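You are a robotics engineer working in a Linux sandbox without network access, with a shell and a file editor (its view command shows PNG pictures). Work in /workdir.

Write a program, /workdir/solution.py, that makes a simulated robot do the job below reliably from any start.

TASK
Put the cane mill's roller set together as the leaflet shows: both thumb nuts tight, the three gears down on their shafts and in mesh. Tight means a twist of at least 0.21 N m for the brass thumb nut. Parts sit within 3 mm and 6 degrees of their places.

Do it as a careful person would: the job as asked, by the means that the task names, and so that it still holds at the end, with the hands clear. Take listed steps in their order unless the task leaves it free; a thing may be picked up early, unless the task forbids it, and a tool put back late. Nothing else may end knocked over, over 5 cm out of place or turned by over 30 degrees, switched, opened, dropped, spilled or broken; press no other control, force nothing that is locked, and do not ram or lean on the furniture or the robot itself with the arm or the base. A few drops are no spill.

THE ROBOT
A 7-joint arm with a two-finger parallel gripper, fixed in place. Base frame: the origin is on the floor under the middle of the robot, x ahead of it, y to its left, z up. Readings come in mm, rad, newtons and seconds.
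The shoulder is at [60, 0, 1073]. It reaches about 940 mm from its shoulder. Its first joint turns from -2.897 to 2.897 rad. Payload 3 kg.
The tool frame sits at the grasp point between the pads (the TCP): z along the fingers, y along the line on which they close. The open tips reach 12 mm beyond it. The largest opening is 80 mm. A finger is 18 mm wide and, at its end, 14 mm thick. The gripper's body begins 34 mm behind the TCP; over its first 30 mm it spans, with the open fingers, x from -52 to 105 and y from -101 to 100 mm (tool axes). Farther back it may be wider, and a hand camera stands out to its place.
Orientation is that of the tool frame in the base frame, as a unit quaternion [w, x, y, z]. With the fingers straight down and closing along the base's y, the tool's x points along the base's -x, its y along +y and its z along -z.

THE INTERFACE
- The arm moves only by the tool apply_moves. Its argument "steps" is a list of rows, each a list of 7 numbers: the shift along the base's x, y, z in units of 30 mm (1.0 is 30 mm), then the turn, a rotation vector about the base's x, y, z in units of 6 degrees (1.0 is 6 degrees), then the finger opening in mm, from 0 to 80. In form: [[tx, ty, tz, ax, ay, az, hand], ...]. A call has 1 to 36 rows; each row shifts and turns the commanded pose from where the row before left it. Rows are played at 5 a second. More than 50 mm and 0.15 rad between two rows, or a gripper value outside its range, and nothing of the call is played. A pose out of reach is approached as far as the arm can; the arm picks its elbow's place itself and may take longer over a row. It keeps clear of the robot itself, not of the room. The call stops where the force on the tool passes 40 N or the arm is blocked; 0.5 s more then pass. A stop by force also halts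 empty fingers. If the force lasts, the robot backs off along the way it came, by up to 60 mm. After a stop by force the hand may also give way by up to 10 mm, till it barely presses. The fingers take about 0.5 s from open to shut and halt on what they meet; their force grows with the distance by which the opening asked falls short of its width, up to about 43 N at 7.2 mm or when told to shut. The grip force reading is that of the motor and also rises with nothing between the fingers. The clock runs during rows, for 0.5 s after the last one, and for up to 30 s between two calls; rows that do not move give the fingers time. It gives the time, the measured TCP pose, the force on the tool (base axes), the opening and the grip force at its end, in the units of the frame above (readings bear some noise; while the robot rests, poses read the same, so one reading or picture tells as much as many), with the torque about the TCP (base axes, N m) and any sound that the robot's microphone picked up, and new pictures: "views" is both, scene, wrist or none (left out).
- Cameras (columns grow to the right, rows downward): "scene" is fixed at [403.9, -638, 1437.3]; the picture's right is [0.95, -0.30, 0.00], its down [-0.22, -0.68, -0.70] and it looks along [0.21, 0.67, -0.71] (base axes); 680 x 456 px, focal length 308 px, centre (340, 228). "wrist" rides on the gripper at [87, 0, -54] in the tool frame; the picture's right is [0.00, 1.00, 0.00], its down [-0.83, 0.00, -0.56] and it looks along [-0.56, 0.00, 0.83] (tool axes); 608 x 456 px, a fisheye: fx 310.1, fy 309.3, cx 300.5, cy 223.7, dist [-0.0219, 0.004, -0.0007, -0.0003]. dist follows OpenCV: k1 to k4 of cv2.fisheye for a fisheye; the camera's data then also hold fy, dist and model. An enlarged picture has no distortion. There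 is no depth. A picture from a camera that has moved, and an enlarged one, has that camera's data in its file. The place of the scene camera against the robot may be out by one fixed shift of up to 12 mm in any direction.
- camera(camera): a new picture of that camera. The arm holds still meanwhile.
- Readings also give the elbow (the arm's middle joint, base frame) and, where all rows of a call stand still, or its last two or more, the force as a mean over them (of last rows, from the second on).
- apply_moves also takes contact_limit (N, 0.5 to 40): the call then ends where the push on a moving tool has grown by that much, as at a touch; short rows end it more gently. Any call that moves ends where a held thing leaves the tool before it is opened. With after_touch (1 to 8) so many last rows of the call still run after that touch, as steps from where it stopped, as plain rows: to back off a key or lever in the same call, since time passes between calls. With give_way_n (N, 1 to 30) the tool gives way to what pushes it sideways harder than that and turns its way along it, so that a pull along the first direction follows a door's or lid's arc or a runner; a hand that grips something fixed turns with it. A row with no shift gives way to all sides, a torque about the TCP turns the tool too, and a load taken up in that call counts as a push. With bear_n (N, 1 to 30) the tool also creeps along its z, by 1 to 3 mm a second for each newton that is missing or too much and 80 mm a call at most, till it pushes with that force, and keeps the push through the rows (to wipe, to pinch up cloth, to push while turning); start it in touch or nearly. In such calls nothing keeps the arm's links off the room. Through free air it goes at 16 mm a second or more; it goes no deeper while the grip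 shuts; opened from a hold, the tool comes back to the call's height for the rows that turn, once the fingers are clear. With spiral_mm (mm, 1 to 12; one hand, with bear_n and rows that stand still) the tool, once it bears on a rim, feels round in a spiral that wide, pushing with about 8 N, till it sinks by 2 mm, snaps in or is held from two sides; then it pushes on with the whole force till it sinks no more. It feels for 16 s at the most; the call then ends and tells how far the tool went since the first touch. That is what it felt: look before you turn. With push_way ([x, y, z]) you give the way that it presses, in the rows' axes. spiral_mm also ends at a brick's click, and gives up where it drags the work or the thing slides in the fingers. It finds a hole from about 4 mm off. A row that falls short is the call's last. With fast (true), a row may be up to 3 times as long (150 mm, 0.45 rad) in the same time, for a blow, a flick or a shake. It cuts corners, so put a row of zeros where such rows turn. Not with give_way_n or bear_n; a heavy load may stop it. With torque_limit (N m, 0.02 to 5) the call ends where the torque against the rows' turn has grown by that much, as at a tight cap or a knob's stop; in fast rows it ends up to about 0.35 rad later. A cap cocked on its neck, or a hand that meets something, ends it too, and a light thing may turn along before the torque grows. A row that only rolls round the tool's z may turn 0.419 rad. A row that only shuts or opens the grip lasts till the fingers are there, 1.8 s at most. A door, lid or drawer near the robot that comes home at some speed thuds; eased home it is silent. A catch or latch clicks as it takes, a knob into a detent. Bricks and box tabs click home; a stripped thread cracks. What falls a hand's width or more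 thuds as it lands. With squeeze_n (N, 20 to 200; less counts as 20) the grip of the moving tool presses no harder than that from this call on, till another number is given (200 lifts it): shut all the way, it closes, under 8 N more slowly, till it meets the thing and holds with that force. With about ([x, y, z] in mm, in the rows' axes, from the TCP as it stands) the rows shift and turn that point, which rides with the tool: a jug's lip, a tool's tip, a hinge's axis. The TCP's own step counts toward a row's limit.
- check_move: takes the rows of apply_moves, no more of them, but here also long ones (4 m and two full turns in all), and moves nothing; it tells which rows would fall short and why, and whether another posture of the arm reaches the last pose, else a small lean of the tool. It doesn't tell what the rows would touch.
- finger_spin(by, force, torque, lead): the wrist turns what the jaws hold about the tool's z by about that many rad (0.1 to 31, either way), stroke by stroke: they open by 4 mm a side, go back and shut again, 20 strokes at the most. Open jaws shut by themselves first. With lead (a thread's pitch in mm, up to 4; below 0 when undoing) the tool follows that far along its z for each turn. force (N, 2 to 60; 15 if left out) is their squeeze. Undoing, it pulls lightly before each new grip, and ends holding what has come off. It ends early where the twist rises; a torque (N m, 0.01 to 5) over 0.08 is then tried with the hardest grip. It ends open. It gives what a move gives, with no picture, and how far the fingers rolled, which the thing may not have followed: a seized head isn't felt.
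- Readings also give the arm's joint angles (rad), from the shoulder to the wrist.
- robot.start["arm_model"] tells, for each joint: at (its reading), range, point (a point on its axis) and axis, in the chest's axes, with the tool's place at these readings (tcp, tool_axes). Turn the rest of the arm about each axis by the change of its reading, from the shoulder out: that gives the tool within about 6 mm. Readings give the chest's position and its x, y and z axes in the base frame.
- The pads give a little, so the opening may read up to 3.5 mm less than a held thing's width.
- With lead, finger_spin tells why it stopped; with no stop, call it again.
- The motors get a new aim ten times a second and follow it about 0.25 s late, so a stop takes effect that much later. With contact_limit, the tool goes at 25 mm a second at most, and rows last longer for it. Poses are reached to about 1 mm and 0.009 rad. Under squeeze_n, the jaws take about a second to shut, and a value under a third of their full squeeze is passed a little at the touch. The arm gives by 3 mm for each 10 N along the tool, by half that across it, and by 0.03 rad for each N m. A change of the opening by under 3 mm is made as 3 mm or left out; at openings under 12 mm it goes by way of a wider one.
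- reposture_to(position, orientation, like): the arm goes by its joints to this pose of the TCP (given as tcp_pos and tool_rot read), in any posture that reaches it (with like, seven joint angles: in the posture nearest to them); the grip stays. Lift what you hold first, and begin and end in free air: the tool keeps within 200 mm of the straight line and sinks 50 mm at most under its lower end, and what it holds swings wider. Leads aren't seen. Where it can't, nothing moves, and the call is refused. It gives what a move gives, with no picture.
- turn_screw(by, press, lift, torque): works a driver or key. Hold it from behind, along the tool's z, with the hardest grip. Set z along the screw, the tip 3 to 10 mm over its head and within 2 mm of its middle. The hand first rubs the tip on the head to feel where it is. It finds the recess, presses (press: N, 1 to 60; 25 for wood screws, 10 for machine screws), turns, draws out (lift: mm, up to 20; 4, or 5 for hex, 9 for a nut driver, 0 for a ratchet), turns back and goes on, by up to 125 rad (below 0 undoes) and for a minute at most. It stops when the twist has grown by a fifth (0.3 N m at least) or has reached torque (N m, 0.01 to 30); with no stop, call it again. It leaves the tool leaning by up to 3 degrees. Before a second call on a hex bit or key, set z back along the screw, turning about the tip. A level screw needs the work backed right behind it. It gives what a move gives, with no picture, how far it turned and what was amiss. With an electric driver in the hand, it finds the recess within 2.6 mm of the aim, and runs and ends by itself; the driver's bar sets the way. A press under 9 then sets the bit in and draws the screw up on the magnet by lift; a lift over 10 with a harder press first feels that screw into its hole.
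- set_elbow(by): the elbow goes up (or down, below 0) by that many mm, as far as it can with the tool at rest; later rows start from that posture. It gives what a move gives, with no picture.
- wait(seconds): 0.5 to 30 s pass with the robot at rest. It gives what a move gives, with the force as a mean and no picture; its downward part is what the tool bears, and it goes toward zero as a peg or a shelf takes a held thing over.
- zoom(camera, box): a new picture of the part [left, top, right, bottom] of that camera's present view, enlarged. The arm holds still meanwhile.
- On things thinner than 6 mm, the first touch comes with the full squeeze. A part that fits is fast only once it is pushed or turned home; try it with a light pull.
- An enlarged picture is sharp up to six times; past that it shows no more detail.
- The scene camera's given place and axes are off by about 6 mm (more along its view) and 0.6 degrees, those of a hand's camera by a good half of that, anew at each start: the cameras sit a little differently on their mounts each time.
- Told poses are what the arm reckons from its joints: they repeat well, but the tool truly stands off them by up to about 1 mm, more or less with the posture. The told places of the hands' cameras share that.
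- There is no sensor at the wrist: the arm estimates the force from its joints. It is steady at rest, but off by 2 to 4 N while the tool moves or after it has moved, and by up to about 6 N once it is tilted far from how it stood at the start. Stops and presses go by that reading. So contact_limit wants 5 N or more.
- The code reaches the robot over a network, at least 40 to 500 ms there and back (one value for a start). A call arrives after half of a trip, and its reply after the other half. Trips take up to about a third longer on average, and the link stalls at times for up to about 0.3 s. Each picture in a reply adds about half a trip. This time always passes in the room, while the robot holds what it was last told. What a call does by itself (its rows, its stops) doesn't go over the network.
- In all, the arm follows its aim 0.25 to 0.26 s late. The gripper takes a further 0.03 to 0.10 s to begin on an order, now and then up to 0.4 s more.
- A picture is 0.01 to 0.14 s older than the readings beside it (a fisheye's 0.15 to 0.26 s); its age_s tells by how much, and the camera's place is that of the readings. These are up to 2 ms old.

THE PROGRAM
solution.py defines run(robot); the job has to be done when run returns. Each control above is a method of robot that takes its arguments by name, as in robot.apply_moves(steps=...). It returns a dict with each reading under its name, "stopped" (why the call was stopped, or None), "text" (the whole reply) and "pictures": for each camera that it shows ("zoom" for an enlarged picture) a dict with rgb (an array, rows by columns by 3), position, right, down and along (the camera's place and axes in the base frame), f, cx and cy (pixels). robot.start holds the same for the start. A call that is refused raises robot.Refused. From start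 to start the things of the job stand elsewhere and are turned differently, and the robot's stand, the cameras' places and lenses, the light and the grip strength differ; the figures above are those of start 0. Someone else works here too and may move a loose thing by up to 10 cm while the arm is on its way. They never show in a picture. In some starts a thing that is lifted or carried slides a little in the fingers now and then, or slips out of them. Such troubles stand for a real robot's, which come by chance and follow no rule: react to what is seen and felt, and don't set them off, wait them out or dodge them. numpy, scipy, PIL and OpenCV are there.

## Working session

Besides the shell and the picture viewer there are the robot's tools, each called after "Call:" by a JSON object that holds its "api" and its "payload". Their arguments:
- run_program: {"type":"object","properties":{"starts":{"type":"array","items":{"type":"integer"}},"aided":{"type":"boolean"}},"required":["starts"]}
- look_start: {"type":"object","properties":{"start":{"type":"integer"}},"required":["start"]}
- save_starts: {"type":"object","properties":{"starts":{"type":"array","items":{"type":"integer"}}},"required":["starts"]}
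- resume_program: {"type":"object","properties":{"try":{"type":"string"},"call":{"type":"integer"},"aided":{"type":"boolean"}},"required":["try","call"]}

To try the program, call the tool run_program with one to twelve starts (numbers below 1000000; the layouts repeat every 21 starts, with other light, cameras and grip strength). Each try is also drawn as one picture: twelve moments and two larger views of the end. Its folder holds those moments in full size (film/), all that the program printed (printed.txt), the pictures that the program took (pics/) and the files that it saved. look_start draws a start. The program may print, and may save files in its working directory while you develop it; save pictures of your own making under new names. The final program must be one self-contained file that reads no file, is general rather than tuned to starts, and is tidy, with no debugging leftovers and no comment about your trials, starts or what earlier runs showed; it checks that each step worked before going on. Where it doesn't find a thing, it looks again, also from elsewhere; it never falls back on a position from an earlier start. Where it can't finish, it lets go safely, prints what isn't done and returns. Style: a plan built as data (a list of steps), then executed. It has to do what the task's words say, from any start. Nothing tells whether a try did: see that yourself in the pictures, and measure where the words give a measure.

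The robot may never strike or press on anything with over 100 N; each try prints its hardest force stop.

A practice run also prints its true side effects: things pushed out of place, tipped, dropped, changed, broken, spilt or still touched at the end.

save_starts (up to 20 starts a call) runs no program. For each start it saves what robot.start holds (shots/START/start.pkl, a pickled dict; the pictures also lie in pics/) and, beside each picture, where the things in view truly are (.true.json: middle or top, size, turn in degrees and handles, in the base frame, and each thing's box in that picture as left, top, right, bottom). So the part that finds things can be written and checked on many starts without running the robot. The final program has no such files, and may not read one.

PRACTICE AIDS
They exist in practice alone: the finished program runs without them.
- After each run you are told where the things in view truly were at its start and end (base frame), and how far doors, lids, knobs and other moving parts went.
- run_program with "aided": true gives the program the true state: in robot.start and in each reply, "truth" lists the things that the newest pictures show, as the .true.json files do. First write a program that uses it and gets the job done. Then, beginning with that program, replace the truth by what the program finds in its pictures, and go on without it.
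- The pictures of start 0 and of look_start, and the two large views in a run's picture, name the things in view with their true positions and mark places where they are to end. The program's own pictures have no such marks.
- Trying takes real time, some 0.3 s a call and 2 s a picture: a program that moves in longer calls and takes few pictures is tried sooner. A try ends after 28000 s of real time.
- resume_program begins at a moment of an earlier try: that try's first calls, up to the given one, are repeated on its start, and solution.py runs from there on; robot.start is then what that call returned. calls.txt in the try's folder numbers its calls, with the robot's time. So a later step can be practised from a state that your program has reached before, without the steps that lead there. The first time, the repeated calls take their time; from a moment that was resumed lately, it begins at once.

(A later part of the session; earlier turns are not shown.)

```bash
cd /workdir && wc -l src/*.py && cat build.sh && cat src/10_head.py src/20_shapes.py
```

```text
  100 src/10_head.py
  269 src/20_shapes.py
  265 src/30_vision.py
  129 src/40_find.py
  145 src/50_arm.py
  232 src/60_scene.py
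  107 src/70_grips.py
 1247 total
#!/bin/bash
cd /workdir; cat src/[1-8]*.py "$@" > solution.py; python3 -c "import ast;ast.parse(open('solution.py').read())" && wc -l solution.py
"""Assembles the cane mill's roller set in the order of its leaflet.

Every part is found by matching its edges in the hand camera's pictures, taken,
measured again in the fingers, and felt into its place.  Units: mm, rad, N.
"""
import functools
import itertools
from collections import namedtuple

import cv2
import numpy as np
from scipy.optimize import least_squares
from scipy.spatial.transform import Rotation

DEG = np.pi / 180
EX, EY, UP = np.eye(3)


class Trouble(Exception):
    """A step did not work out."""


# ---------------------------------------------------------------- poses

def turn(vector):
    return cv2.Rodrigues(np.asarray(vector, float))[0]


def turn_of(axes):
    return Rotation.from_matrix(axes).as_rotvec()


def pose(place=(0, 0, 0), axes=np.eye(3)):
    result = np.eye(4)
    result[:3, :3], result[:3, 3] = axes, place
    return result


def spun(angle, axis=UP):
    return pose(axes=turn(np.multiply(axis, angle)))


def flat(x, y, z, yaw=0.0):
    return pose((x, y, z), turn((0, 0, yaw)))


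def levelled(where):
    return flat(*where[:3, 3], heading(where[:3, 0]))


def shifted(start, by):
    return pose(start[:3, 3] + by, start[:3, :3])


def inverse(forward):
    return pose(-forward[:3, :3].T @ forward[:3, 3], forward[:3, :3].T)


def carry(where, points):
    return np.asarray(points, float) @ where[:3, :3].T + where[:3, 3]


def unit(vector):
    return vector / np.maximum(np.linalg.norm(vector, axis=-1, keepdims=True), 1e-9)


def heading(vector):
    return float(np.arctan2(vector[1], vector[0]))


def level(angle):
    return np.array([np.cos(angle), np.sin(angle), 0.0])


def wrap(angle, period=2 * np.pi):
    return (angle + period / 2) % period - period / 2


def tilt(where):
    return float(np.arccos(np.clip(where[2, 2], -1, 1)))


def apart(one, other):
    """Level distance between two poses."""
    return float(np.linalg.norm(one[:2, 3] - other[:2, 3]))


def swing(source, target):
    """The shortest rotation that takes one direction to another."""
    normal = np.cross(source, target)
    return turn(unit(normal) * np.arctan2(np.linalg.norm(normal), source @ target))


def span(half, step):
    count = int(round(half / step))
    return np.arange(-count, count + 1) * step


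def square_grid(half, step):
    return np.array([(x, y, 0.0) for x in span(half, step) for y in span(half, step)])


# ---------------------------------------------------------------- the parts' shapes

class Shape:
    """The edges and solids of a thing, in its own axes."""

    def __init__(self, name, period=None):
        self.name, self.period = name, period
        self.points = np.zeros((0, 3))
        self.tangents = np.zeros((0, 3))
        self.tubes, self.outlined, self.toothed, self.boxes, self.patches = [], [], [], [], []
        self.grain = None

    def add(self, points, tangents):
        self.points = np.vstack([self.points, points])
        self.tangents = np.vstack([self.tangents, unit(np.asarray(tangents, float))])
        return self

    def ring(self, radius, z, count, at=(0, 0)):
        angle = np.arange(count) * 2 * np.pi / count
        cos, sin = np.cos(angle), np.sin(angle)
        return self.add(np.c_[at[0] + radius * cos, at[1] + radius * sin, np.full(count, z)],
                        np.c_[-sin, cos, np.zeros(count)])

    def line(self, start, end, count):
        start, end = np.array(start, float), np.array(end, float)
        share = (np.arange(count) + 1) / (count + 1)
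        return self.add(start + np.outer(share, end - start), np.tile(end - start, (count, 1)))

    def rectangle(self, half_x, half_y, z, counts, at=(0, 0)):
        x, y = at
        for side in (-1, 1):
            self.line((x - half_x, y + side * half_y, z), (x + half_x, y + side * half_y, z), counts[0])
            self.line((x + side * half_x, y - half_y, z), (x + side * half_x, y + half_y, z), counts[1])
        return self

    def tube(self, radius, low, high, outline=0, at=(0, 0)):
        self.tubes.append((np.array(at, float), radius, low, high))
        if outline:
            self.outlined.append((np.array(at, float), radius, np.linspace(low, high, outline + 2)[1:-1]))
        return self

    def box(self, low, high):
        self.boxes.append((np.array(low, float), np.array(high, float)))
        return self

    def patch(self, colour, xs, ys, zs):
        self.patches.append((colour, np.array(list(itertools.product(xs, ys, zs)), float)))
        return self

    def round_patch(self, colour, radius, z, middles=((0, 0),)):
        points = [(*at, z) + radius * level(angle) for at in middles for angle in np.arange(8) * np.pi / 4]
        self.patches.append((colour, np.array(points)))
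        return self

    def hides(self, points, eye, slack=-0.45):
        """Which points the solids hide from the eye, both in the shape's axes."""
        ray = eye - points
        ray = np.where(np.abs(ray) < 1e-6, 1e-6, ray)
        hidden = np.zeros(len(points), bool)
        for low, high in self.boxes:
            a, b = (low - slack - points) / ray, (high + slack - points) / ray
            hidden |= np.maximum(np.minimum(a, b).max(1), 0) < np.minimum(np.maximum(a, b).min(1), 1)
        square = (ray[:, :2] ** 2).sum(1)
        for at, radius, low, high in self.tubes:
            offset = points[:, :2] - at
            middle = -(offset * ray[:, :2]).sum(1) / square
            half = np.sqrt(np.maximum(middle ** 2 - ((offset ** 2).sum(1) - (radius + slack) ** 2) / square, 0))
            a, b = (low - slack - points[:, 2]) / ray[:, 2], (high + slack - points[:, 2]) / ray[:, 2]
            enter = np.maximum(np.maximum(middle - half, np.minimum(a, b)), 0)
            hidden |= enter < np.minimum(np.minimum(middle + half, np.maximum(a, b)), 1)
        return hidden

    def gap(self, points):
        """Distance of points, in the shape's axes, from its solids."""
        gaps = [np.linalg.norm(np.maximum(np.maximum(low - points, points - high), 0), axis=1)
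                for low, high in self.boxes]
        for at, radius, low, high in self.tubes + self.toothed:
            across = np.linalg.norm(points[:, :2] - at, axis=1) - radius
            along = np.maximum(low - points[:, 2], points[:, 2] - high)
            gaps.append(np.hypot(np.maximum(across, 0), np.maximum(along, 0)))
        return np.min(gaps, axis=0)

    def cloud(self):
        return self.skin(8)

    def middle(self):
        return (self.cloud.min(0) + self.cloud.max(0)) / 2

    def size(self):
        """How far the solids reach from the middle."""
        return float(np.linalg.norm(self.cloud - self.middle, axis=1).max())

    def skin(self, spacing):
        """Points all over the solids."""
        def steps(low, high):
            return np.linspace(low, high, int(np.ceil((high - low) / spacing)) + 1)
        clouds = []
        for low, high in self.boxes:
            grid = np.array(list(itertools.product(*map(steps, low, high))))
            clouds.append(grid[((grid == low) | (grid == high)).any(1)])
        for at, radius, low, high in self.tubes + self.toothed:
            rim = [radius * level(arc / radius) for arc in steps(0, 2 * np.pi * radius)]
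            clouds += [np.add(rim, (*at, z)) for z in steps(low, high)]
        return np.vstack(clouds)

    def edges(self, where, eye):
        """The edge points and their directions that show from the eye, in the base frame."""
        eye = carry(inverse(where), eye)
        points, tangents = [self.points], [self.tangents]
        for at, radius, heights in self.outlined:
            toward = eye[:2] - at
            if np.linalg.norm(toward) > 1.3 * radius:
                spread = np.arccos(radius / np.linalg.norm(toward))
                for side in (-spread, spread):
                    rim = at + radius * level(heading(toward) + side)[:2]
                    points.append(np.c_[np.tile(rim, (len(heights), 1)), heights])
                    tangents.append(np.tile(UP, (len(heights), 1)))
        points, tangents = np.vstack(points), np.vstack(tangents)
        shown = ~self.hides(points, eye)
        return carry(where, points[shown]), tangents[shown] @ where[:3, :3].T


# The frame's axes: x through its posts, z = 0 on the table.
POSTS = ((90, 0), (-90, 0))
SHAFTS = ((0, 20), (36, -16), (-36, -16))
BASE_TOP, BEARING_TOP, POST_TOP, STUD_TOP = 20.0, 33.0, 108.2, 121.2
ROLLER_FOOT = 22.3
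JOURNAL, BARREL_TOP, ROUND_TOP, ROLLER_LENGTH = 12.0, 81.0, 101.0, 119.0
PLATE_THICK, TAB_Y, TAB_TOP = 6.0, -49.0, 30.0
BUSH_BODY, BUSH_HEIGHT = 6.0, 14.0
NUT_HEIGHT = 17.5
GEAR_THICK, GEAR_HEIGHT = 12.0, 22.0
TRAY_FLOOR, TRAY_RIM = 4.0, 16.0


def frame_shape():
    shape = Shape('frame', 2 * np.pi).box((-110, -60, 0), (110, 62, BASE_TOP))
    for at in SHAFTS:
        shape.ring(13.9, BEARING_TOP - 0.2, 36, at).ring(7.45, BEARING_TOP, 20, at)
        shape.tube(14, BASE_TOP, BEARING_TOP - 0.2, at=at)
    for at in POSTS:
        shape.ring(9, POST_TOP, 28, at).tube(9, BASE_TOP, POST_TOP, 8, at)
        shape.ring(3.1, STUD_TOP, 10, at).tube(3.8, POST_TOP, STUD_TOP - 0.8, at=at)
    return shape.patch('green', span(102, 34), (-52, 54), [BASE_TOP]).round_patch('brass', 11, BEARING_TOP, SHAFTS)


def roller_shape(name, radius, rim, fluted):
    shape = Shape(name, np.pi / 2)
    shape.radius, shape.grain = radius, Shape('barrel').tube(radius - 0.4, JOURNAL, BARREL_TOP)
    for z in np.linspace(JOURNAL + 7, BARREL_TOP - 7, 8):
        shape.grain.ring(radius - 0.8, z, 15)
    if fluted:
        shape.grain.tangents[:] = UP
    shape.tube(radius - 0.4, JOURNAL, BARREL_TOP, 16).ring(rim, BARREL_TOP, 48).ring(rim, JOURNAL, 32)
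    shape.tube(7, 0, JOURNAL, 3).ring(6.7, 0, 12)
    shape.tube(7, BARREL_TOP, ROUND_TOP, 6).ring(7, ROUND_TOP, 12)
    shape.box((-5, -5, ROUND_TOP), (5, 5, ROLLER_LENGTH - 1.5))
    shape.rectangle(3.45, 3.45, ROLLER_LENGTH, (3, 3)).rectangle(5, 5, ROLLER_LENGTH - 1.5, (4, 4))
    for x, y in itertools.product((-5, 5), repeat=2):
        shape.line((x, y, ROUND_TOP), (x, y, ROLLER_LENGTH - 1.5), 5)
    return shape


def plate_shape():
    shape = Shape('bearing plate', 2 * np.pi)
    shape.box((-108, -54, 0), (108, 50, PLATE_THICK)).box((-18, -54, PLATE_THICK), (18, -44, TAB_TOP))
    shape.rectangle(108, 52, PLATE_THICK, (26, 13), (0, -2)).rectangle(18, 5, TAB_TOP - 0.4, (6, 2), (0, TAB_Y))
    for at in SHAFTS:
        shape.ring(11.9, PLATE_THICK, 28, at)
    for at in POSTS:
        shape.ring(4.6, PLATE_THICK, 18, at)
    return shape.patch('green', span(100, 25), (-38, 42), [PLATE_THICK])


def bush_shape():
    shape = Shape('bush').tube(11.5, 0, BUSH_BODY, 2).tube(16, BUSH_BODY, BUSH_HEIGHT - 0.4, 4)
    shape.round_patch('brass', 11, BUSH_HEIGHT / 2)
    return shape.ring(15.7, BUSH_HEIGHT - 0.1, 44).ring(7.8, BUSH_HEIGHT, 28).ring(15.8, BUSH_BODY + 0.1, 36)


def nut_shape():
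    shape = Shape('thumb nut').tube(10, 0, 5).tube(14.8, 5, NUT_HEIGHT - 0.5, 5)
    shape.round_patch('brass', 9, NUT_HEIGHT / 2)
    return shape.ring(14.0, NUT_HEIGHT, 56).ring(14.6, 5.2, 24)


def gear_shape(name, teeth, root, tip):
    shape = Shape(name, np.pi / 2)
    shape.teeth, shape.toothed = teeth, [(np.zeros(2), tip, 0, GEAR_THICK)]
    shape.round_patch('dark', root - 2, GEAR_THICK)
    shape.tube(root, 0, GEAR_THICK).tube(12, GEAR_THICK, GEAR_HEIGHT - 0.6).ring(11.5, GEAR_HEIGHT, 24)
    shape.rectangle(5.43, 5.43, GEAR_HEIGHT, (6, 6))
    top = GEAR_THICK * UP
    for angle in np.arange(teeth) * 2 * np.pi / teeth:
        out, side, between = level(angle), level(angle + np.pi / 2), angle + np.pi / teeth
        shape.add([tip * out + top, root * level(between) + top], [side, level(between + np.pi / 2)])
        for flank in (-side, side):
            shape.add([(root + 2.5) * out + 2.45 * flank + top, (tip - 1.5) * out + 1.55 * flank + top],
                      [out, out - 0.4 * flank])
    return shape


def tray_shape(name, rings=(), rails=()):
    shape = Shape(name, 2 * np.pi)
    for side in (-1, 1):
        shape.line((-125, side * 154.5, 15), (125, side * 154.5, 15), 28)
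        shape.line((side * 139.5, -140, 15), (side * 139.5, 140, 15), 30)
        shape.box((-139, side * 152 - 2.5, 0), (139, side * 152 + 2.5, TRAY_RIM - 1))
        shape.box((side * 137 - 2.5, -154, 0), (side * 137 + 2.5, 154, TRAY_RIM - 1))
    for at in rings:
        shape.tube(19.5, TRAY_FLOOR, 17, at=at).ring(19.3, 17, 20, at).ring(8, 17, 10, at)
    for x in rails:
        shape.box((x - 5, 20, TRAY_FLOOR), (x + 5, 120, TRAY_RIM)).rectangle(5, 50, TRAY_RIM, (2, 20), (x, 70))
    shape.grain = shape
    return shape


def leaflet_shape():
    """The leaflet in the axes of its lower edge, with y leading behind it."""
    shape = Shape('leaflet', 2 * np.pi).line((-210, 0, 1), (210, 0, 1), 40)
    for x in (-210, 210):
        shape.line((x, 0, 1), (x, 134, 265), 24)
    for low in range(0, 265, 14):
        shape.box((-210, low * 134 / 265 + 1, low), (210, 195, low + 14))
    return shape


def corner_shape():
    """The table's front corner at the wall: x runs along the front edge to the right, y to the back."""
    shape = Shape('table corner', 2 * np.pi).line((0, 0, 0), (700, 0, 0), 50).line((0, 0, 0), (0, 450, 0), 60)
    return shape.patch('red', [0], span(200, 50) + 150, (15, 40))


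@functools.cache
def finger_shape(opening):
    """Both fingers in the tool's axes, with the edges of their tips that face the camera."""
    shape = Shape('fingers')
    for side in (-1, 1):
        inner, seam, outer = side * (opening / 2 + np.array([0, 9.3, 14]))
        shape.line((9, inner, 9.3), (9, outer, 9.3), 14).line((9, seam, -6), (9, seam, 9), 8)
        for half, near, far, back, front in ((9, 0, 14, -7, 12), (10.5, 2, 19, -18, -7), (10.5, 7, 27, -36, -18)):
            near, far = sorted((side * (opening / 2 + near), side * (opening / 2 + far)))
            shape.box((-half, near, back), (half, far, front))
    return shape


FRAME, PLATE, BUSH, NUT = frame_shape(), plate_shape(), bush_shape(), nut_shape()
LEAFLET, CORNER = leaflet_shape(), corner_shape()
TRAYS = (tray_shape('roller tray', rings=((-60, 75), (60, 90), (60, -20))), tray_shape('gear tray', rails=(-65, 65)))
TRAY_BOTTOM = Shape('tray bottom').box((-138, -153, 0), (138, 153, TRAY_FLOOR))
LARGE_ROLLER = roller_shape('large roller', 27.0, 26.2, fluted=True)
SMALL_ROLLER = roller_shape('small roller', 21.0, 20.3, fluted=False)
LARGE_GEAR = gear_shape('large gear', 16, 24.5, 32.3)
SMALL_GEAR = gear_shape('small gear', 12, 17.2, 25.0)
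ROLLERS, GEARS = (LARGE_ROLLER, SMALL_ROLLER), (LARGE_GEAR, SMALL_GEAR)
PALM = Shape('palm').box((-21, -103, -105), (21, 103, -34))
HAND = Shape('hand').box((-23, -105, -105), (23, 105, -32)).box((-54, -19, -82), (-23, 19, -40))
HAND.box((23, -18, -96), (108, 18, -33)).tube(90, -140, -102).tube(60, -260, -140)
HAND_SKIN = HAND.skin(8)


@functools.cache
def finger_skin(opening):
    return finger_shape(opening).skin(4)
```

```bash
cd /workdir && cat src/30_vision.py src/40_find.py
```

```text
# ---------------------------------------------------------------- pictures and edge matching

HAND_CAMERA = pose((87, 0, -54), np.array([[0, 1, 0], [-0.8269, 0, -0.5623], [-0.5623, 0, 0.8269]]).T)


class View:
    """An enlarged picture of the hand camera.  `mount` holds how that sits off its told place."""

    def __init__(self, picture, mount, tool, opening):
        self.rgb = np.ascontiguousarray(picture['rgb'])
        self.height, self.width = self.rgb.shape[:2]
        self.focal, self.centre = float(picture['f']), np.array([picture['cx'], picture['cy']]) - 0.5
        self.mount, self.tool, self.fingers = mount, tool, finger_shape(round(opening, 1))
        self.hand = [(self.fingers, tool), (PALM, tool)]
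        self.fields, self.extents, self.smooth, self.placed = {}, {}, None, (None, None)

    @property
    def camera(self):
        if self.placed[0] != tuple(self.mount):
            self.placed = tuple(self.mount), self.tool @ HAND_CAMERA @ pose(self.mount[:3], turn(self.mount[3:]))
        return self.placed[1]

    @property
    def eye(self):
        return self.camera[:3, 3]

    def project(self, points):
        local = (points - self.eye) @ self.camera[:3, :3]
        return local[..., :2] / np.maximum(local[..., 2:], 1e-3) * self.focal + self.centre

    def spread(self, points, shifts):
        """Columns and rows of all points under all shifts."""
        lens = np.array([[self.focal, 0, 0], [0, self.focal, 0], [*self.centre, 1]])
        fixed, moved = ((part @ self.camera[:3, :3] @ lens).T.astype(np.float32) for part in (points - self.eye, shifts))
        column, row, depth = (fixed[k] + moved[k, :, None] for k in range(3))
        depth = np.maximum(depth, 1)
        return column / depth, row / depth

    def scale(self, point):
        """Pixels to the millimetre at a point."""
        return self.focal / max(np.linalg.norm(point - self.eye), 1.0)

    def shows(self, points, blockers=(), border=4):
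        """Which points lie in the picture, clear of the hand and of the (shape, pose) blockers."""
        pixels = self.project(points)
        shown = (pixels > border).all(1) & (pixels < (self.width - border, self.height - border)).all(1)
        low, high = pixels.min(0, initial=1e9), pixels.max(0, initial=-1e9)
        for shape, where in [*blockers, *self.hand]:
            near, far = self.extent(shape, where)
            if (low < far).all() and (high > near).all():
                back = inverse(where)
                shown &= ~shape.hides(carry(back, points), carry(back, self.eye), 1.0)
        return shown

    def extent(self, shape, where):
        """The corners of the part of the picture that a thing covers."""
        key = shape, where.tobytes()
        if key not in self.extents:
            pixels = self.project(carry(where, shape.cloud))
            self.extents[key] = pixels.min(0) - 25, pixels.max(0) + 25
        return self.extents[key]

    def tones(self):
        if self.smooth is None:
            self.smooth = cv2.GaussianBlur(np.sqrt(self.rgb.astype(np.float32) / 255), (0, 0), 0.9)
        return self.smooth

    def paint(self, colour):
        """A map of where the picture is green, brass, red or dark."""
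        if colour not in self.fields:
            tones = np.log(cv2.GaussianBlur(self.tones(), (0, 0), 1.0) + 0.02)
            red, green, blue = cv2.split(tones)
            mask = {'green': (green - red > 0.05) & (green - blue > 0.10),
                    'brass': (green - blue > 0.22) & (red - green > -0.03),
                    'red': (red - green > 0.33) & (green - blue < 0.1),
                    'dark': green < np.percentile(green[::8, ::8], 85) - 0.12}[colour]
            self.fields[colour] = mask.astype(np.float32)
        return self.fields[colour]

    def field(self, blur):
        """Direction of the edges as (cos, sin) of twice their normal's angle, faded where they are faint."""
        blur = float(np.clip(2 ** (round(2 * np.log2(max(blur, 0.1))) / 2), 0.7, 11.3))
        if blur not in self.fields:
            tones = cv2.GaussianBlur(self.tones(), (0, 0), 0.4 * blur)
            across, down = (cv2.Sobel(tones, cv2.CV_32F, *way) / 8 for way in ((1, 0), (0, 1)))
            tensor = np.dstack([(across * across).sum(2), (down * down).sum(2), (across * down).sum(2)])
            xx, yy, xy = cv2.split(cv2.GaussianBlur(tensor, (0, 0), 0.7 * blur))
            total = xx + yy + cv2.GaussianBlur(xx + yy, (0, 0), 4 * blur) * 0.25 + (0.008 / np.sqrt(blur)) ** 2
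            self.fields[blur] = np.dstack([(xx - yy) / total, 2 * xy / total])
        return self.fields[blur]

    def grain(self):
        """Like `field`, for the finest lines however faint."""
        if 'grain' not in self.fields:
            grey = self.tones().mean(2)
            grey = grey - cv2.GaussianBlur(grey, (0, 0), 2.5)
            across, down = (cv2.Sobel(grey, cv2.CV_32F, *way) / 8 for way in ((1, 0), (0, 1)))
            xx, yy, xy = cv2.split(cv2.GaussianBlur(np.dstack([across ** 2, down ** 2, across * down]), (0, 0), 2))
            self.fields['grain'] = cv2.GaussianBlur(np.dstack([xx - yy, 2 * xy]) / (xx + yy + 1e-6)[..., None], (0, 0), 2)
        return self.fields['grain']

    def normals(self, points, tangents):
        pixels = self.project(points)
        along = unit(self.project(points + 0.1 * tangents) - pixels)
        return pixels, np.stack([-along[..., 1], along[..., 0]], -1)

    def edge_offsets(self, pixels, normals, reach):
        """How far along each normal the best edge of that direction lies, and whether there is one."""
        steps = span(reach + 1.5, 0.5)
        line = pixels[:, None] + normals[:, None] * steps[None, :, None]
        aside = normals[:, None, ::-1] * (1, -1)
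        left, right = (sample(self.tones(), line + side * aside) for side in (-1, 1))
        profile = (left + right) / 2
        rise = np.linalg.norm(profile[:, 2:] - profile[:, :-2], axis=2)
        skew = np.linalg.norm(right - left, axis=2)[:, 1:-1] / 2
        steps = steps[1:-1]
        peak = (rise[:, 1:-1] >= rise[:, :-2]) & (rise[:, 1:-1] > rise[:, 2:]) & (rise > 1.8 * skew)[:, 1:-1]
        merit = np.sqrt(rise[:, 1:-1]) * np.exp(-0.5 * (steps[1:-1] / reach) ** 2) * peak
        row, best = np.arange(len(pixels)), merit.argmax(1) + 1
        before, top, after = (rise[row, best + k] for k in (-1, 0, 1))
        exact = steps[best] + 0.25 * (before - after) / np.minimum(before - 2 * top + after, -1e-6)
        return exact, peak[row, best - 1] & (top > 0.007)


def sample(image, pixels):
    pixels = np.clip(pixels, -1e4, 1e4).astype(np.float32)
    return cv2.remap(image, pixels[..., 0], pixels[..., 1], cv2.INTER_LINEAR)


def painted(views, points, colour, shifts=np.zeros((1, 3)), blockers=()):
    """Under each shift, the share of the points in view that have the colour."""
    hits, count = np.zeros(len(shifts)), 0
    for view in views:
        shown = points[view.shows(points, blockers)]
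        if len(shown):
            hits += cv2.remap(view.paint(colour), *view.spread(shown, shifts), cv2.INTER_LINEAR).sum(1)
            count += len(shown)
    return hits / max(count, 1)


def agreement(shape, views, start, shifts, step, blockers, of_grain=False):
    """Under each shift, how well the directions of the shape's edges agree with the pictures."""
    total, count = np.zeros(len(shifts)), 0
    for view in views:
        points, tangents = (part[::1 + (step > 3)] for part in shape.edges(start, view.eye))
        shown = view.shows(points, blockers)
        if shown.sum() >= 8:
            _, normals = view.normals(points[shown], tangents[shown])
            field = view.grain() if of_grain else view.field(0.6 * step * view.scale(start[:3, 3]))
            found = cv2.remap(field, *view.spread(points[shown], shifts), cv2.INTER_LINEAR)
            total += found[..., 0] @ (normals[:, 0] ** 2 - normals[:, 1] ** 2)
            total += found[..., 1] @ (2 * normals[:, 0] * normals[:, 1])
            count += shown.sum() + 0.2 * (~shown).sum()
    return total / max(count, 1)


def scan(shape, views, starts, shifts, step, blockers=()):
    """Scores of all start poses (rows) under all shifts (columns)."""
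    scores = np.zeros((len(starts), len(shifts)))
    for row, start in enumerate(starts):
        scores[row] = agreement(shape, views, start, shifts, step, blockers)
        if shape.grain and step > 2:
            scores[row] = 0.7 * scores[row] + 0.3 * agreement(shape.grain, views, start, shifts, step, blockers, True)
        for colour, points in shape.patches if step > 3 else ():
            scores[row] -= 0.5 * (1 - painted(views, carry(start, points), colour, shifts, blockers))
    return scores


def best_of(shape, views, starts, shifts, step, blockers=()):
    scores = scan(shape, views, starts, shifts, step, blockers)
    row, column = np.unravel_index(scores.argmax(), scores.shape)
    return shifted(starts[row], shifts[column]), scores[row, column]


Match = namedtuple('Match', 'pose share count')
FREE = (20, 20, 20, 0.5, 0.5, 0.5)
ANY_LEVEL = (20, 20, 20, 0.002, 0.002, 0.5)
UPRIGHT = (20, 20, 3, 0.002, 0.002, 0.5)
ON_LEVEL = (20, 20, 1.0, 0.002, 0.002, 0.5)


def edge_equations(shape, where, view, reach, blockers):
    """For each edge point in view: its place, the direction in which it is measured, and its miss in mm."""
    points, tangents = shape.edges(where, view.eye)
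    shown = view.shows(points, blockers)
    points, tangents = points[shown], tangents[shown]
    if len(points) < 4:
        return None
    pixels, normals = view.normals(points, tangents)
    offsets, found = view.edge_offsets(pixels, normals, max(1.5, reach * view.scale(where[:3, 3])))
    slope = np.stack([((view.project(points + 0.1 * axis) - pixels) * normals).sum(1) for axis in np.eye(3)], 1) * 10
    size = np.linalg.norm(slope, axis=1)
    return points, slope / size[:, None], np.where(found, offsets / size, 1e3), 1 / np.median(size)


def fit(shape, start, views, freedom=ON_LEVEL, reach=2.0, blockers=(), axes=np.eye(3), of_fingers=()):
    """Moves a pose till the shape's edges lie on those of the pictures.

    `freedom` tells how far it may be off along and about `axes`.  Given views of
    the fingers, the camera's mount is adjusted as well.
    """
    where, moved = start.copy(), np.zeros(6)
    mount = of_fingers[0].mount if of_fingers else None
    stiffness = 1 / np.r_[freedom, (5, 5, 5, 0.007, 0.007, 0.007) if mount is not None else (1e-6,) * 6] ** 2
    share, count = 0.0, 0
    for window in [*np.geomspace(max(reach, 0.6), 0.6, 6), 0.6, 0.5]:
        normal, pull, hits, count = np.diag(stiffness), np.zeros(12), 0, 0
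        pull[:6] -= stiffness[:6] * moved
        if mount is not None:
            pull[6:] -= stiffness[6:] * mount
        for view in [*views, *of_fingers]:
            own = view in of_fingers
            equations = edge_equations(*((view.fingers, view.tool) if own else (shape, where)), view, window, blockers)
            if equations is None:
                continue
            points, slope, miss, pixel = equations
            camera = view.camera
            rows = np.hstack([slope @ axes, np.cross(points - where[:3, 3], slope) @ axes,
                              -slope @ camera[:3, :3], -np.cross(points - camera[:3, 3], slope) @ camera[:3, :3]])
            if own:
                rows[:, :6] = 0
            blur = max(0.5 * window, 0.7 * pixel)
            weight = (miss < 999) / (1 + (miss / blur) ** 2) ** 2 / (0.25 if own else max(0.5, 1.5 * pixel)) ** 2
            normal += rows.T @ (rows * weight[:, None])
            pull += rows.T @ (weight * miss)
            hits += (np.abs(miss) < max(0.45, pixel)).sum()
            count += len(miss)
        change = np.linalg.solve(normal, pull)
        moved += change[:6]
        where = pose(where[:3, 3] + axes @ change[:3], turn(axes @ change[3:6]) @ where[:3, :3])
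        if mount is not None:
            mount += change[6:]
        share = hits / max(count, 1)
    return Match(where, share, count)


def turns_of(shape, where, half, step):
    """The pose turned about its own axis, unless the shape is round."""
    if shape.period is None:
        return [where]
    return [where @ spun(angle) for angle in span(min(half, shape.period / 2), step)]


def rocks_of(shape, where, half, step):
    """The pose tipped to all sides about the shape's middle."""
    return [where @ pose(shape.middle) @ pose(axes=turn(way)) @ pose(-shape.middle) for way in square_grid(half, step)]


def locate(shape, guess, views, within=6.0, yaw=0.1, freedom=ON_LEVEL, blockers=(), heights=(0,), rock=0.0):
    """Searches round a guess and fits the best candidate."""
    size = np.linalg.norm(shape.points[:, :2], axis=1).max()
    step = max(1.0, within / (4 if rock else 12))
    while True:
        heights = span(within, step) if rock else heights
        shifts = np.vstack([square_grid(within, step) + height * UP for height in heights])
        turning = min(1.3 * step / size, 6 * DEG)
        if rock:
            guess, _ = best_of(shape, views, rocks_of(shape, guess, rock, rock / 2), shifts, step, blockers)
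        guess, _ = best_of(shape, views, turns_of(shape, guess, yaw, turning), shifts, step, blockers)
        if step == 1.0:
            return fit(shape, guess, views, freedom, 1.5, blockers)
        within, step, heights, rock = 2 * step, max(1.0, step / 2.5), (0,), rock / 2.5
        yaw = yaw if size < 40 else 2 * turning


# ---------------------------------------------------------------- finding things on the table

def spots_with(colour, views, spots, height):
    """The spots that have the colour at that height in at least half of the views which show them."""
    hits, count = np.zeros(len(spots)), np.zeros(len(spots))
    points = spots + height * UP
    for view in views:
        shown = np.flatnonzero(view.shows(points))
        column, row = view.project(points[shown]).astype(int).T
        hits[shown] += view.paint(colour)[row, column]
        count[shown] += 1
    return spots[(hits > 0) & (2 * hits >= count)]


def views_of(views, point, count=3):
    """The views that show a point best."""
    column = point + np.outer((0, 40), UP)
    for border in (70, 30, 4):
        chosen = [view for view in views if view.shows(column, border=border).all()]
        if len(chosen) >= min(2, count):
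            break
    return sorted(chosen, key=lambda view: -view.scale(point))[:count]


def hunt(shape, rests, views, spots, step, count, blockers=(), eyes=3):
    """The likeliest poses of a shape that lies in one of the `rests` on one of the spots."""
    scores, choices = np.full(len(spots), -1.0), np.zeros(len(spots), int)
    _, tiles = np.unique(np.floor(spots[:, :2] / (24 * step)), axis=0, return_inverse=True)
    for tile in np.unique(tiles):
        inside = np.flatnonzero(tiles.ravel() == tile)
        middle = spots[inside].mean(0)
        seen = views_of(views, middle, eyes)
        if seen:
            table = scan(shape, seen, [shifted(rest, middle) for rest in rests], spots[inside] - middle, step, blockers)
            scores[inside], choices[inside] = table.max(0), table.argmax(0)
    found = []
    while len(found) < count and scores.size and scores.max() > 0:
        best = scores.argmax()
        found.append((shifted(rests[choices[best]], spots[best]), scores[best]))
        scores[np.linalg.norm(spots - spots[best], axis=1) < max(20, 4 * step)] = -1
    return found


def all_round(count, start=np.eye(4), period=2 * np.pi):
    return [spun(angle) @ start for angle in np.arange(count) * period / count]


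def spots_near(middle, reach, step):
    grid = square_grid(reach, step)
    return grid[np.linalg.norm(grid, axis=1) <= reach] + middle


def frame_in(views, spots):
    guesses = hunt(FRAME, all_round(72), views, spots_with('green', views, spots, BASE_TOP), 5, 3)
    matches = [locate(FRAME, guess @ turned, views_of(views, guess[:3, 3], 1), 25, 0.1, ANY_LEVEL, heights=(-12, 0, 12))
               for guess, _ in guesses for turned in (np.eye(4), spun(np.pi))]
    return max((match for match in matches if match.share > 0.62 and match.count > 150),
               key=lambda match: match.share, default=None)


def fit_mount(frame, views, of_fingers):
    """Adjusts the camera's mount till the views agree on the frame and on the fingertips."""
    mount, points = views[0].mount, FRAME.points[::9]
    marks = [view.project(carry(locate(FRAME, frame, [view], 20, 0.05, ANY_LEVEL).pose, points)) for view in views]

    def misses(values):
        mount[:] = values[4:]
        placed = carry(flat(*values[:4]), points)
        return np.concatenate([(view.project(placed) - mark).ravel() / view.scale(values[:3])
                               for view, mark in zip(views, marks)] + [mount / (4, 4, 4, 0.006, 0.006, 0.006)])

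    values = least_squares(misses, np.r_[frame[:3, 3], heading(frame[:3, 0]), mount], loss='soft_l1').x
    depths = span(7, 0.5)
    scores = sum(scan(view.fingers, [view], [view.tool], np.outer(depths, view.tool[:3, 2]), 0.8) for view in of_fingers)
    depth = depths[scores.argmax()]
    mount[:] = values[4:] - np.r_[depth * HAND_CAMERA[2, :3], 0, 0, 0]
    frame = shifted(flat(*values[:4]), depth * UP)
    for reach in (2.5, 1):
        match = fit(FRAME, frame, views, ANY_LEVEL, reach, of_fingers=of_fingers)
        frame = match.pose
    return match


Rest = namedtuple('Rest', 'poses step colour freedom rock about_face', defaults=(UPRIGHT, 0, None))


def rests_of(shape):
    """The ways in which a part may rest on the table or in a tray."""
    if shape is PLATE:
        return [Rest(all_round(60, pose((0, 0, 12))), 8, 'green', (20, 20, 8, 0.08, 0.08, 0.5), 8 * DEG, spun(np.pi))]
    if shape in GEARS:
        return [Rest(all_round(4, pose((0, 0, 3)), 2 * np.pi / shape.teeth), 2.5, 'dark')]
    if shape in ROLLERS:
        lying = [pose((0, 0, shape.radius + 6)) @ spun(lean * DEG, EY) @ pose(-shape.middle) for lean in (88, 103)]
        end_for_end = pose((0, 0, JOURNAL + BARREL_TOP)) @ spun(np.pi, EY)
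        return [Rest([pose((0, 0, 2))], 3.5, None),
                Rest(all_round(30, lying[0]) + all_round(30, lying[1]), 4, None, FREE, 12 * DEG, end_for_end)]
    return [Rest([pose((0, 0, 3))], 2, 'brass')]


def merit(shape, match, views, blockers):
    """How well a fitted pose explains the pictures, from 0 to 1."""
    if match.count < 0.3 * len(shape.points):
        return 0.0
    steps = (1, 2.5) if shape.grain else (1,)
    scores = [scan(shape, views, [match.pose], np.zeros((1, 3)), step, blockers)[0, 0] for step in steps]
    return float(match.share + np.mean(scores)) / 2


def sightings(shape, rest, views, spots, count, blockers):
    """The fitted poses of a shape's likeliest places, each with its merit."""
    if rest.colour:
        spots = spots_with(rest.colour, views, spots, carry(rest.poses[0], shape.middle)[2])
    found = []
    for guess, _ in hunt(shape, rest.poses, views, spots, rest.step, count, blockers, 1 if rest.freedom is FREE else 3):
        seen = views_of(views, carry(guess, shape.middle))
        for start in [guess] + ([guess @ rest.about_face] if rest.rock else []):
            match = locate(shape, start, seen, rest.step * (3.5 if rest.rock else 2), 0.1 if shape is PLATE else np.pi,
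                           rest.freedom, blockers, rock=rest.rock)
            found.append((merit(shape, match, seen, blockers), shape, match.pose))
    return found


def overlap(one, other):
    """Whether two (shape, pose) things would fill the same space."""
    return any((shape.gap(carry(inverse(where) @ there, inside.cloud)) < 1).mean() > 0.15
               for (shape, where), (inside, there) in ((one, other), (other, one)))
```

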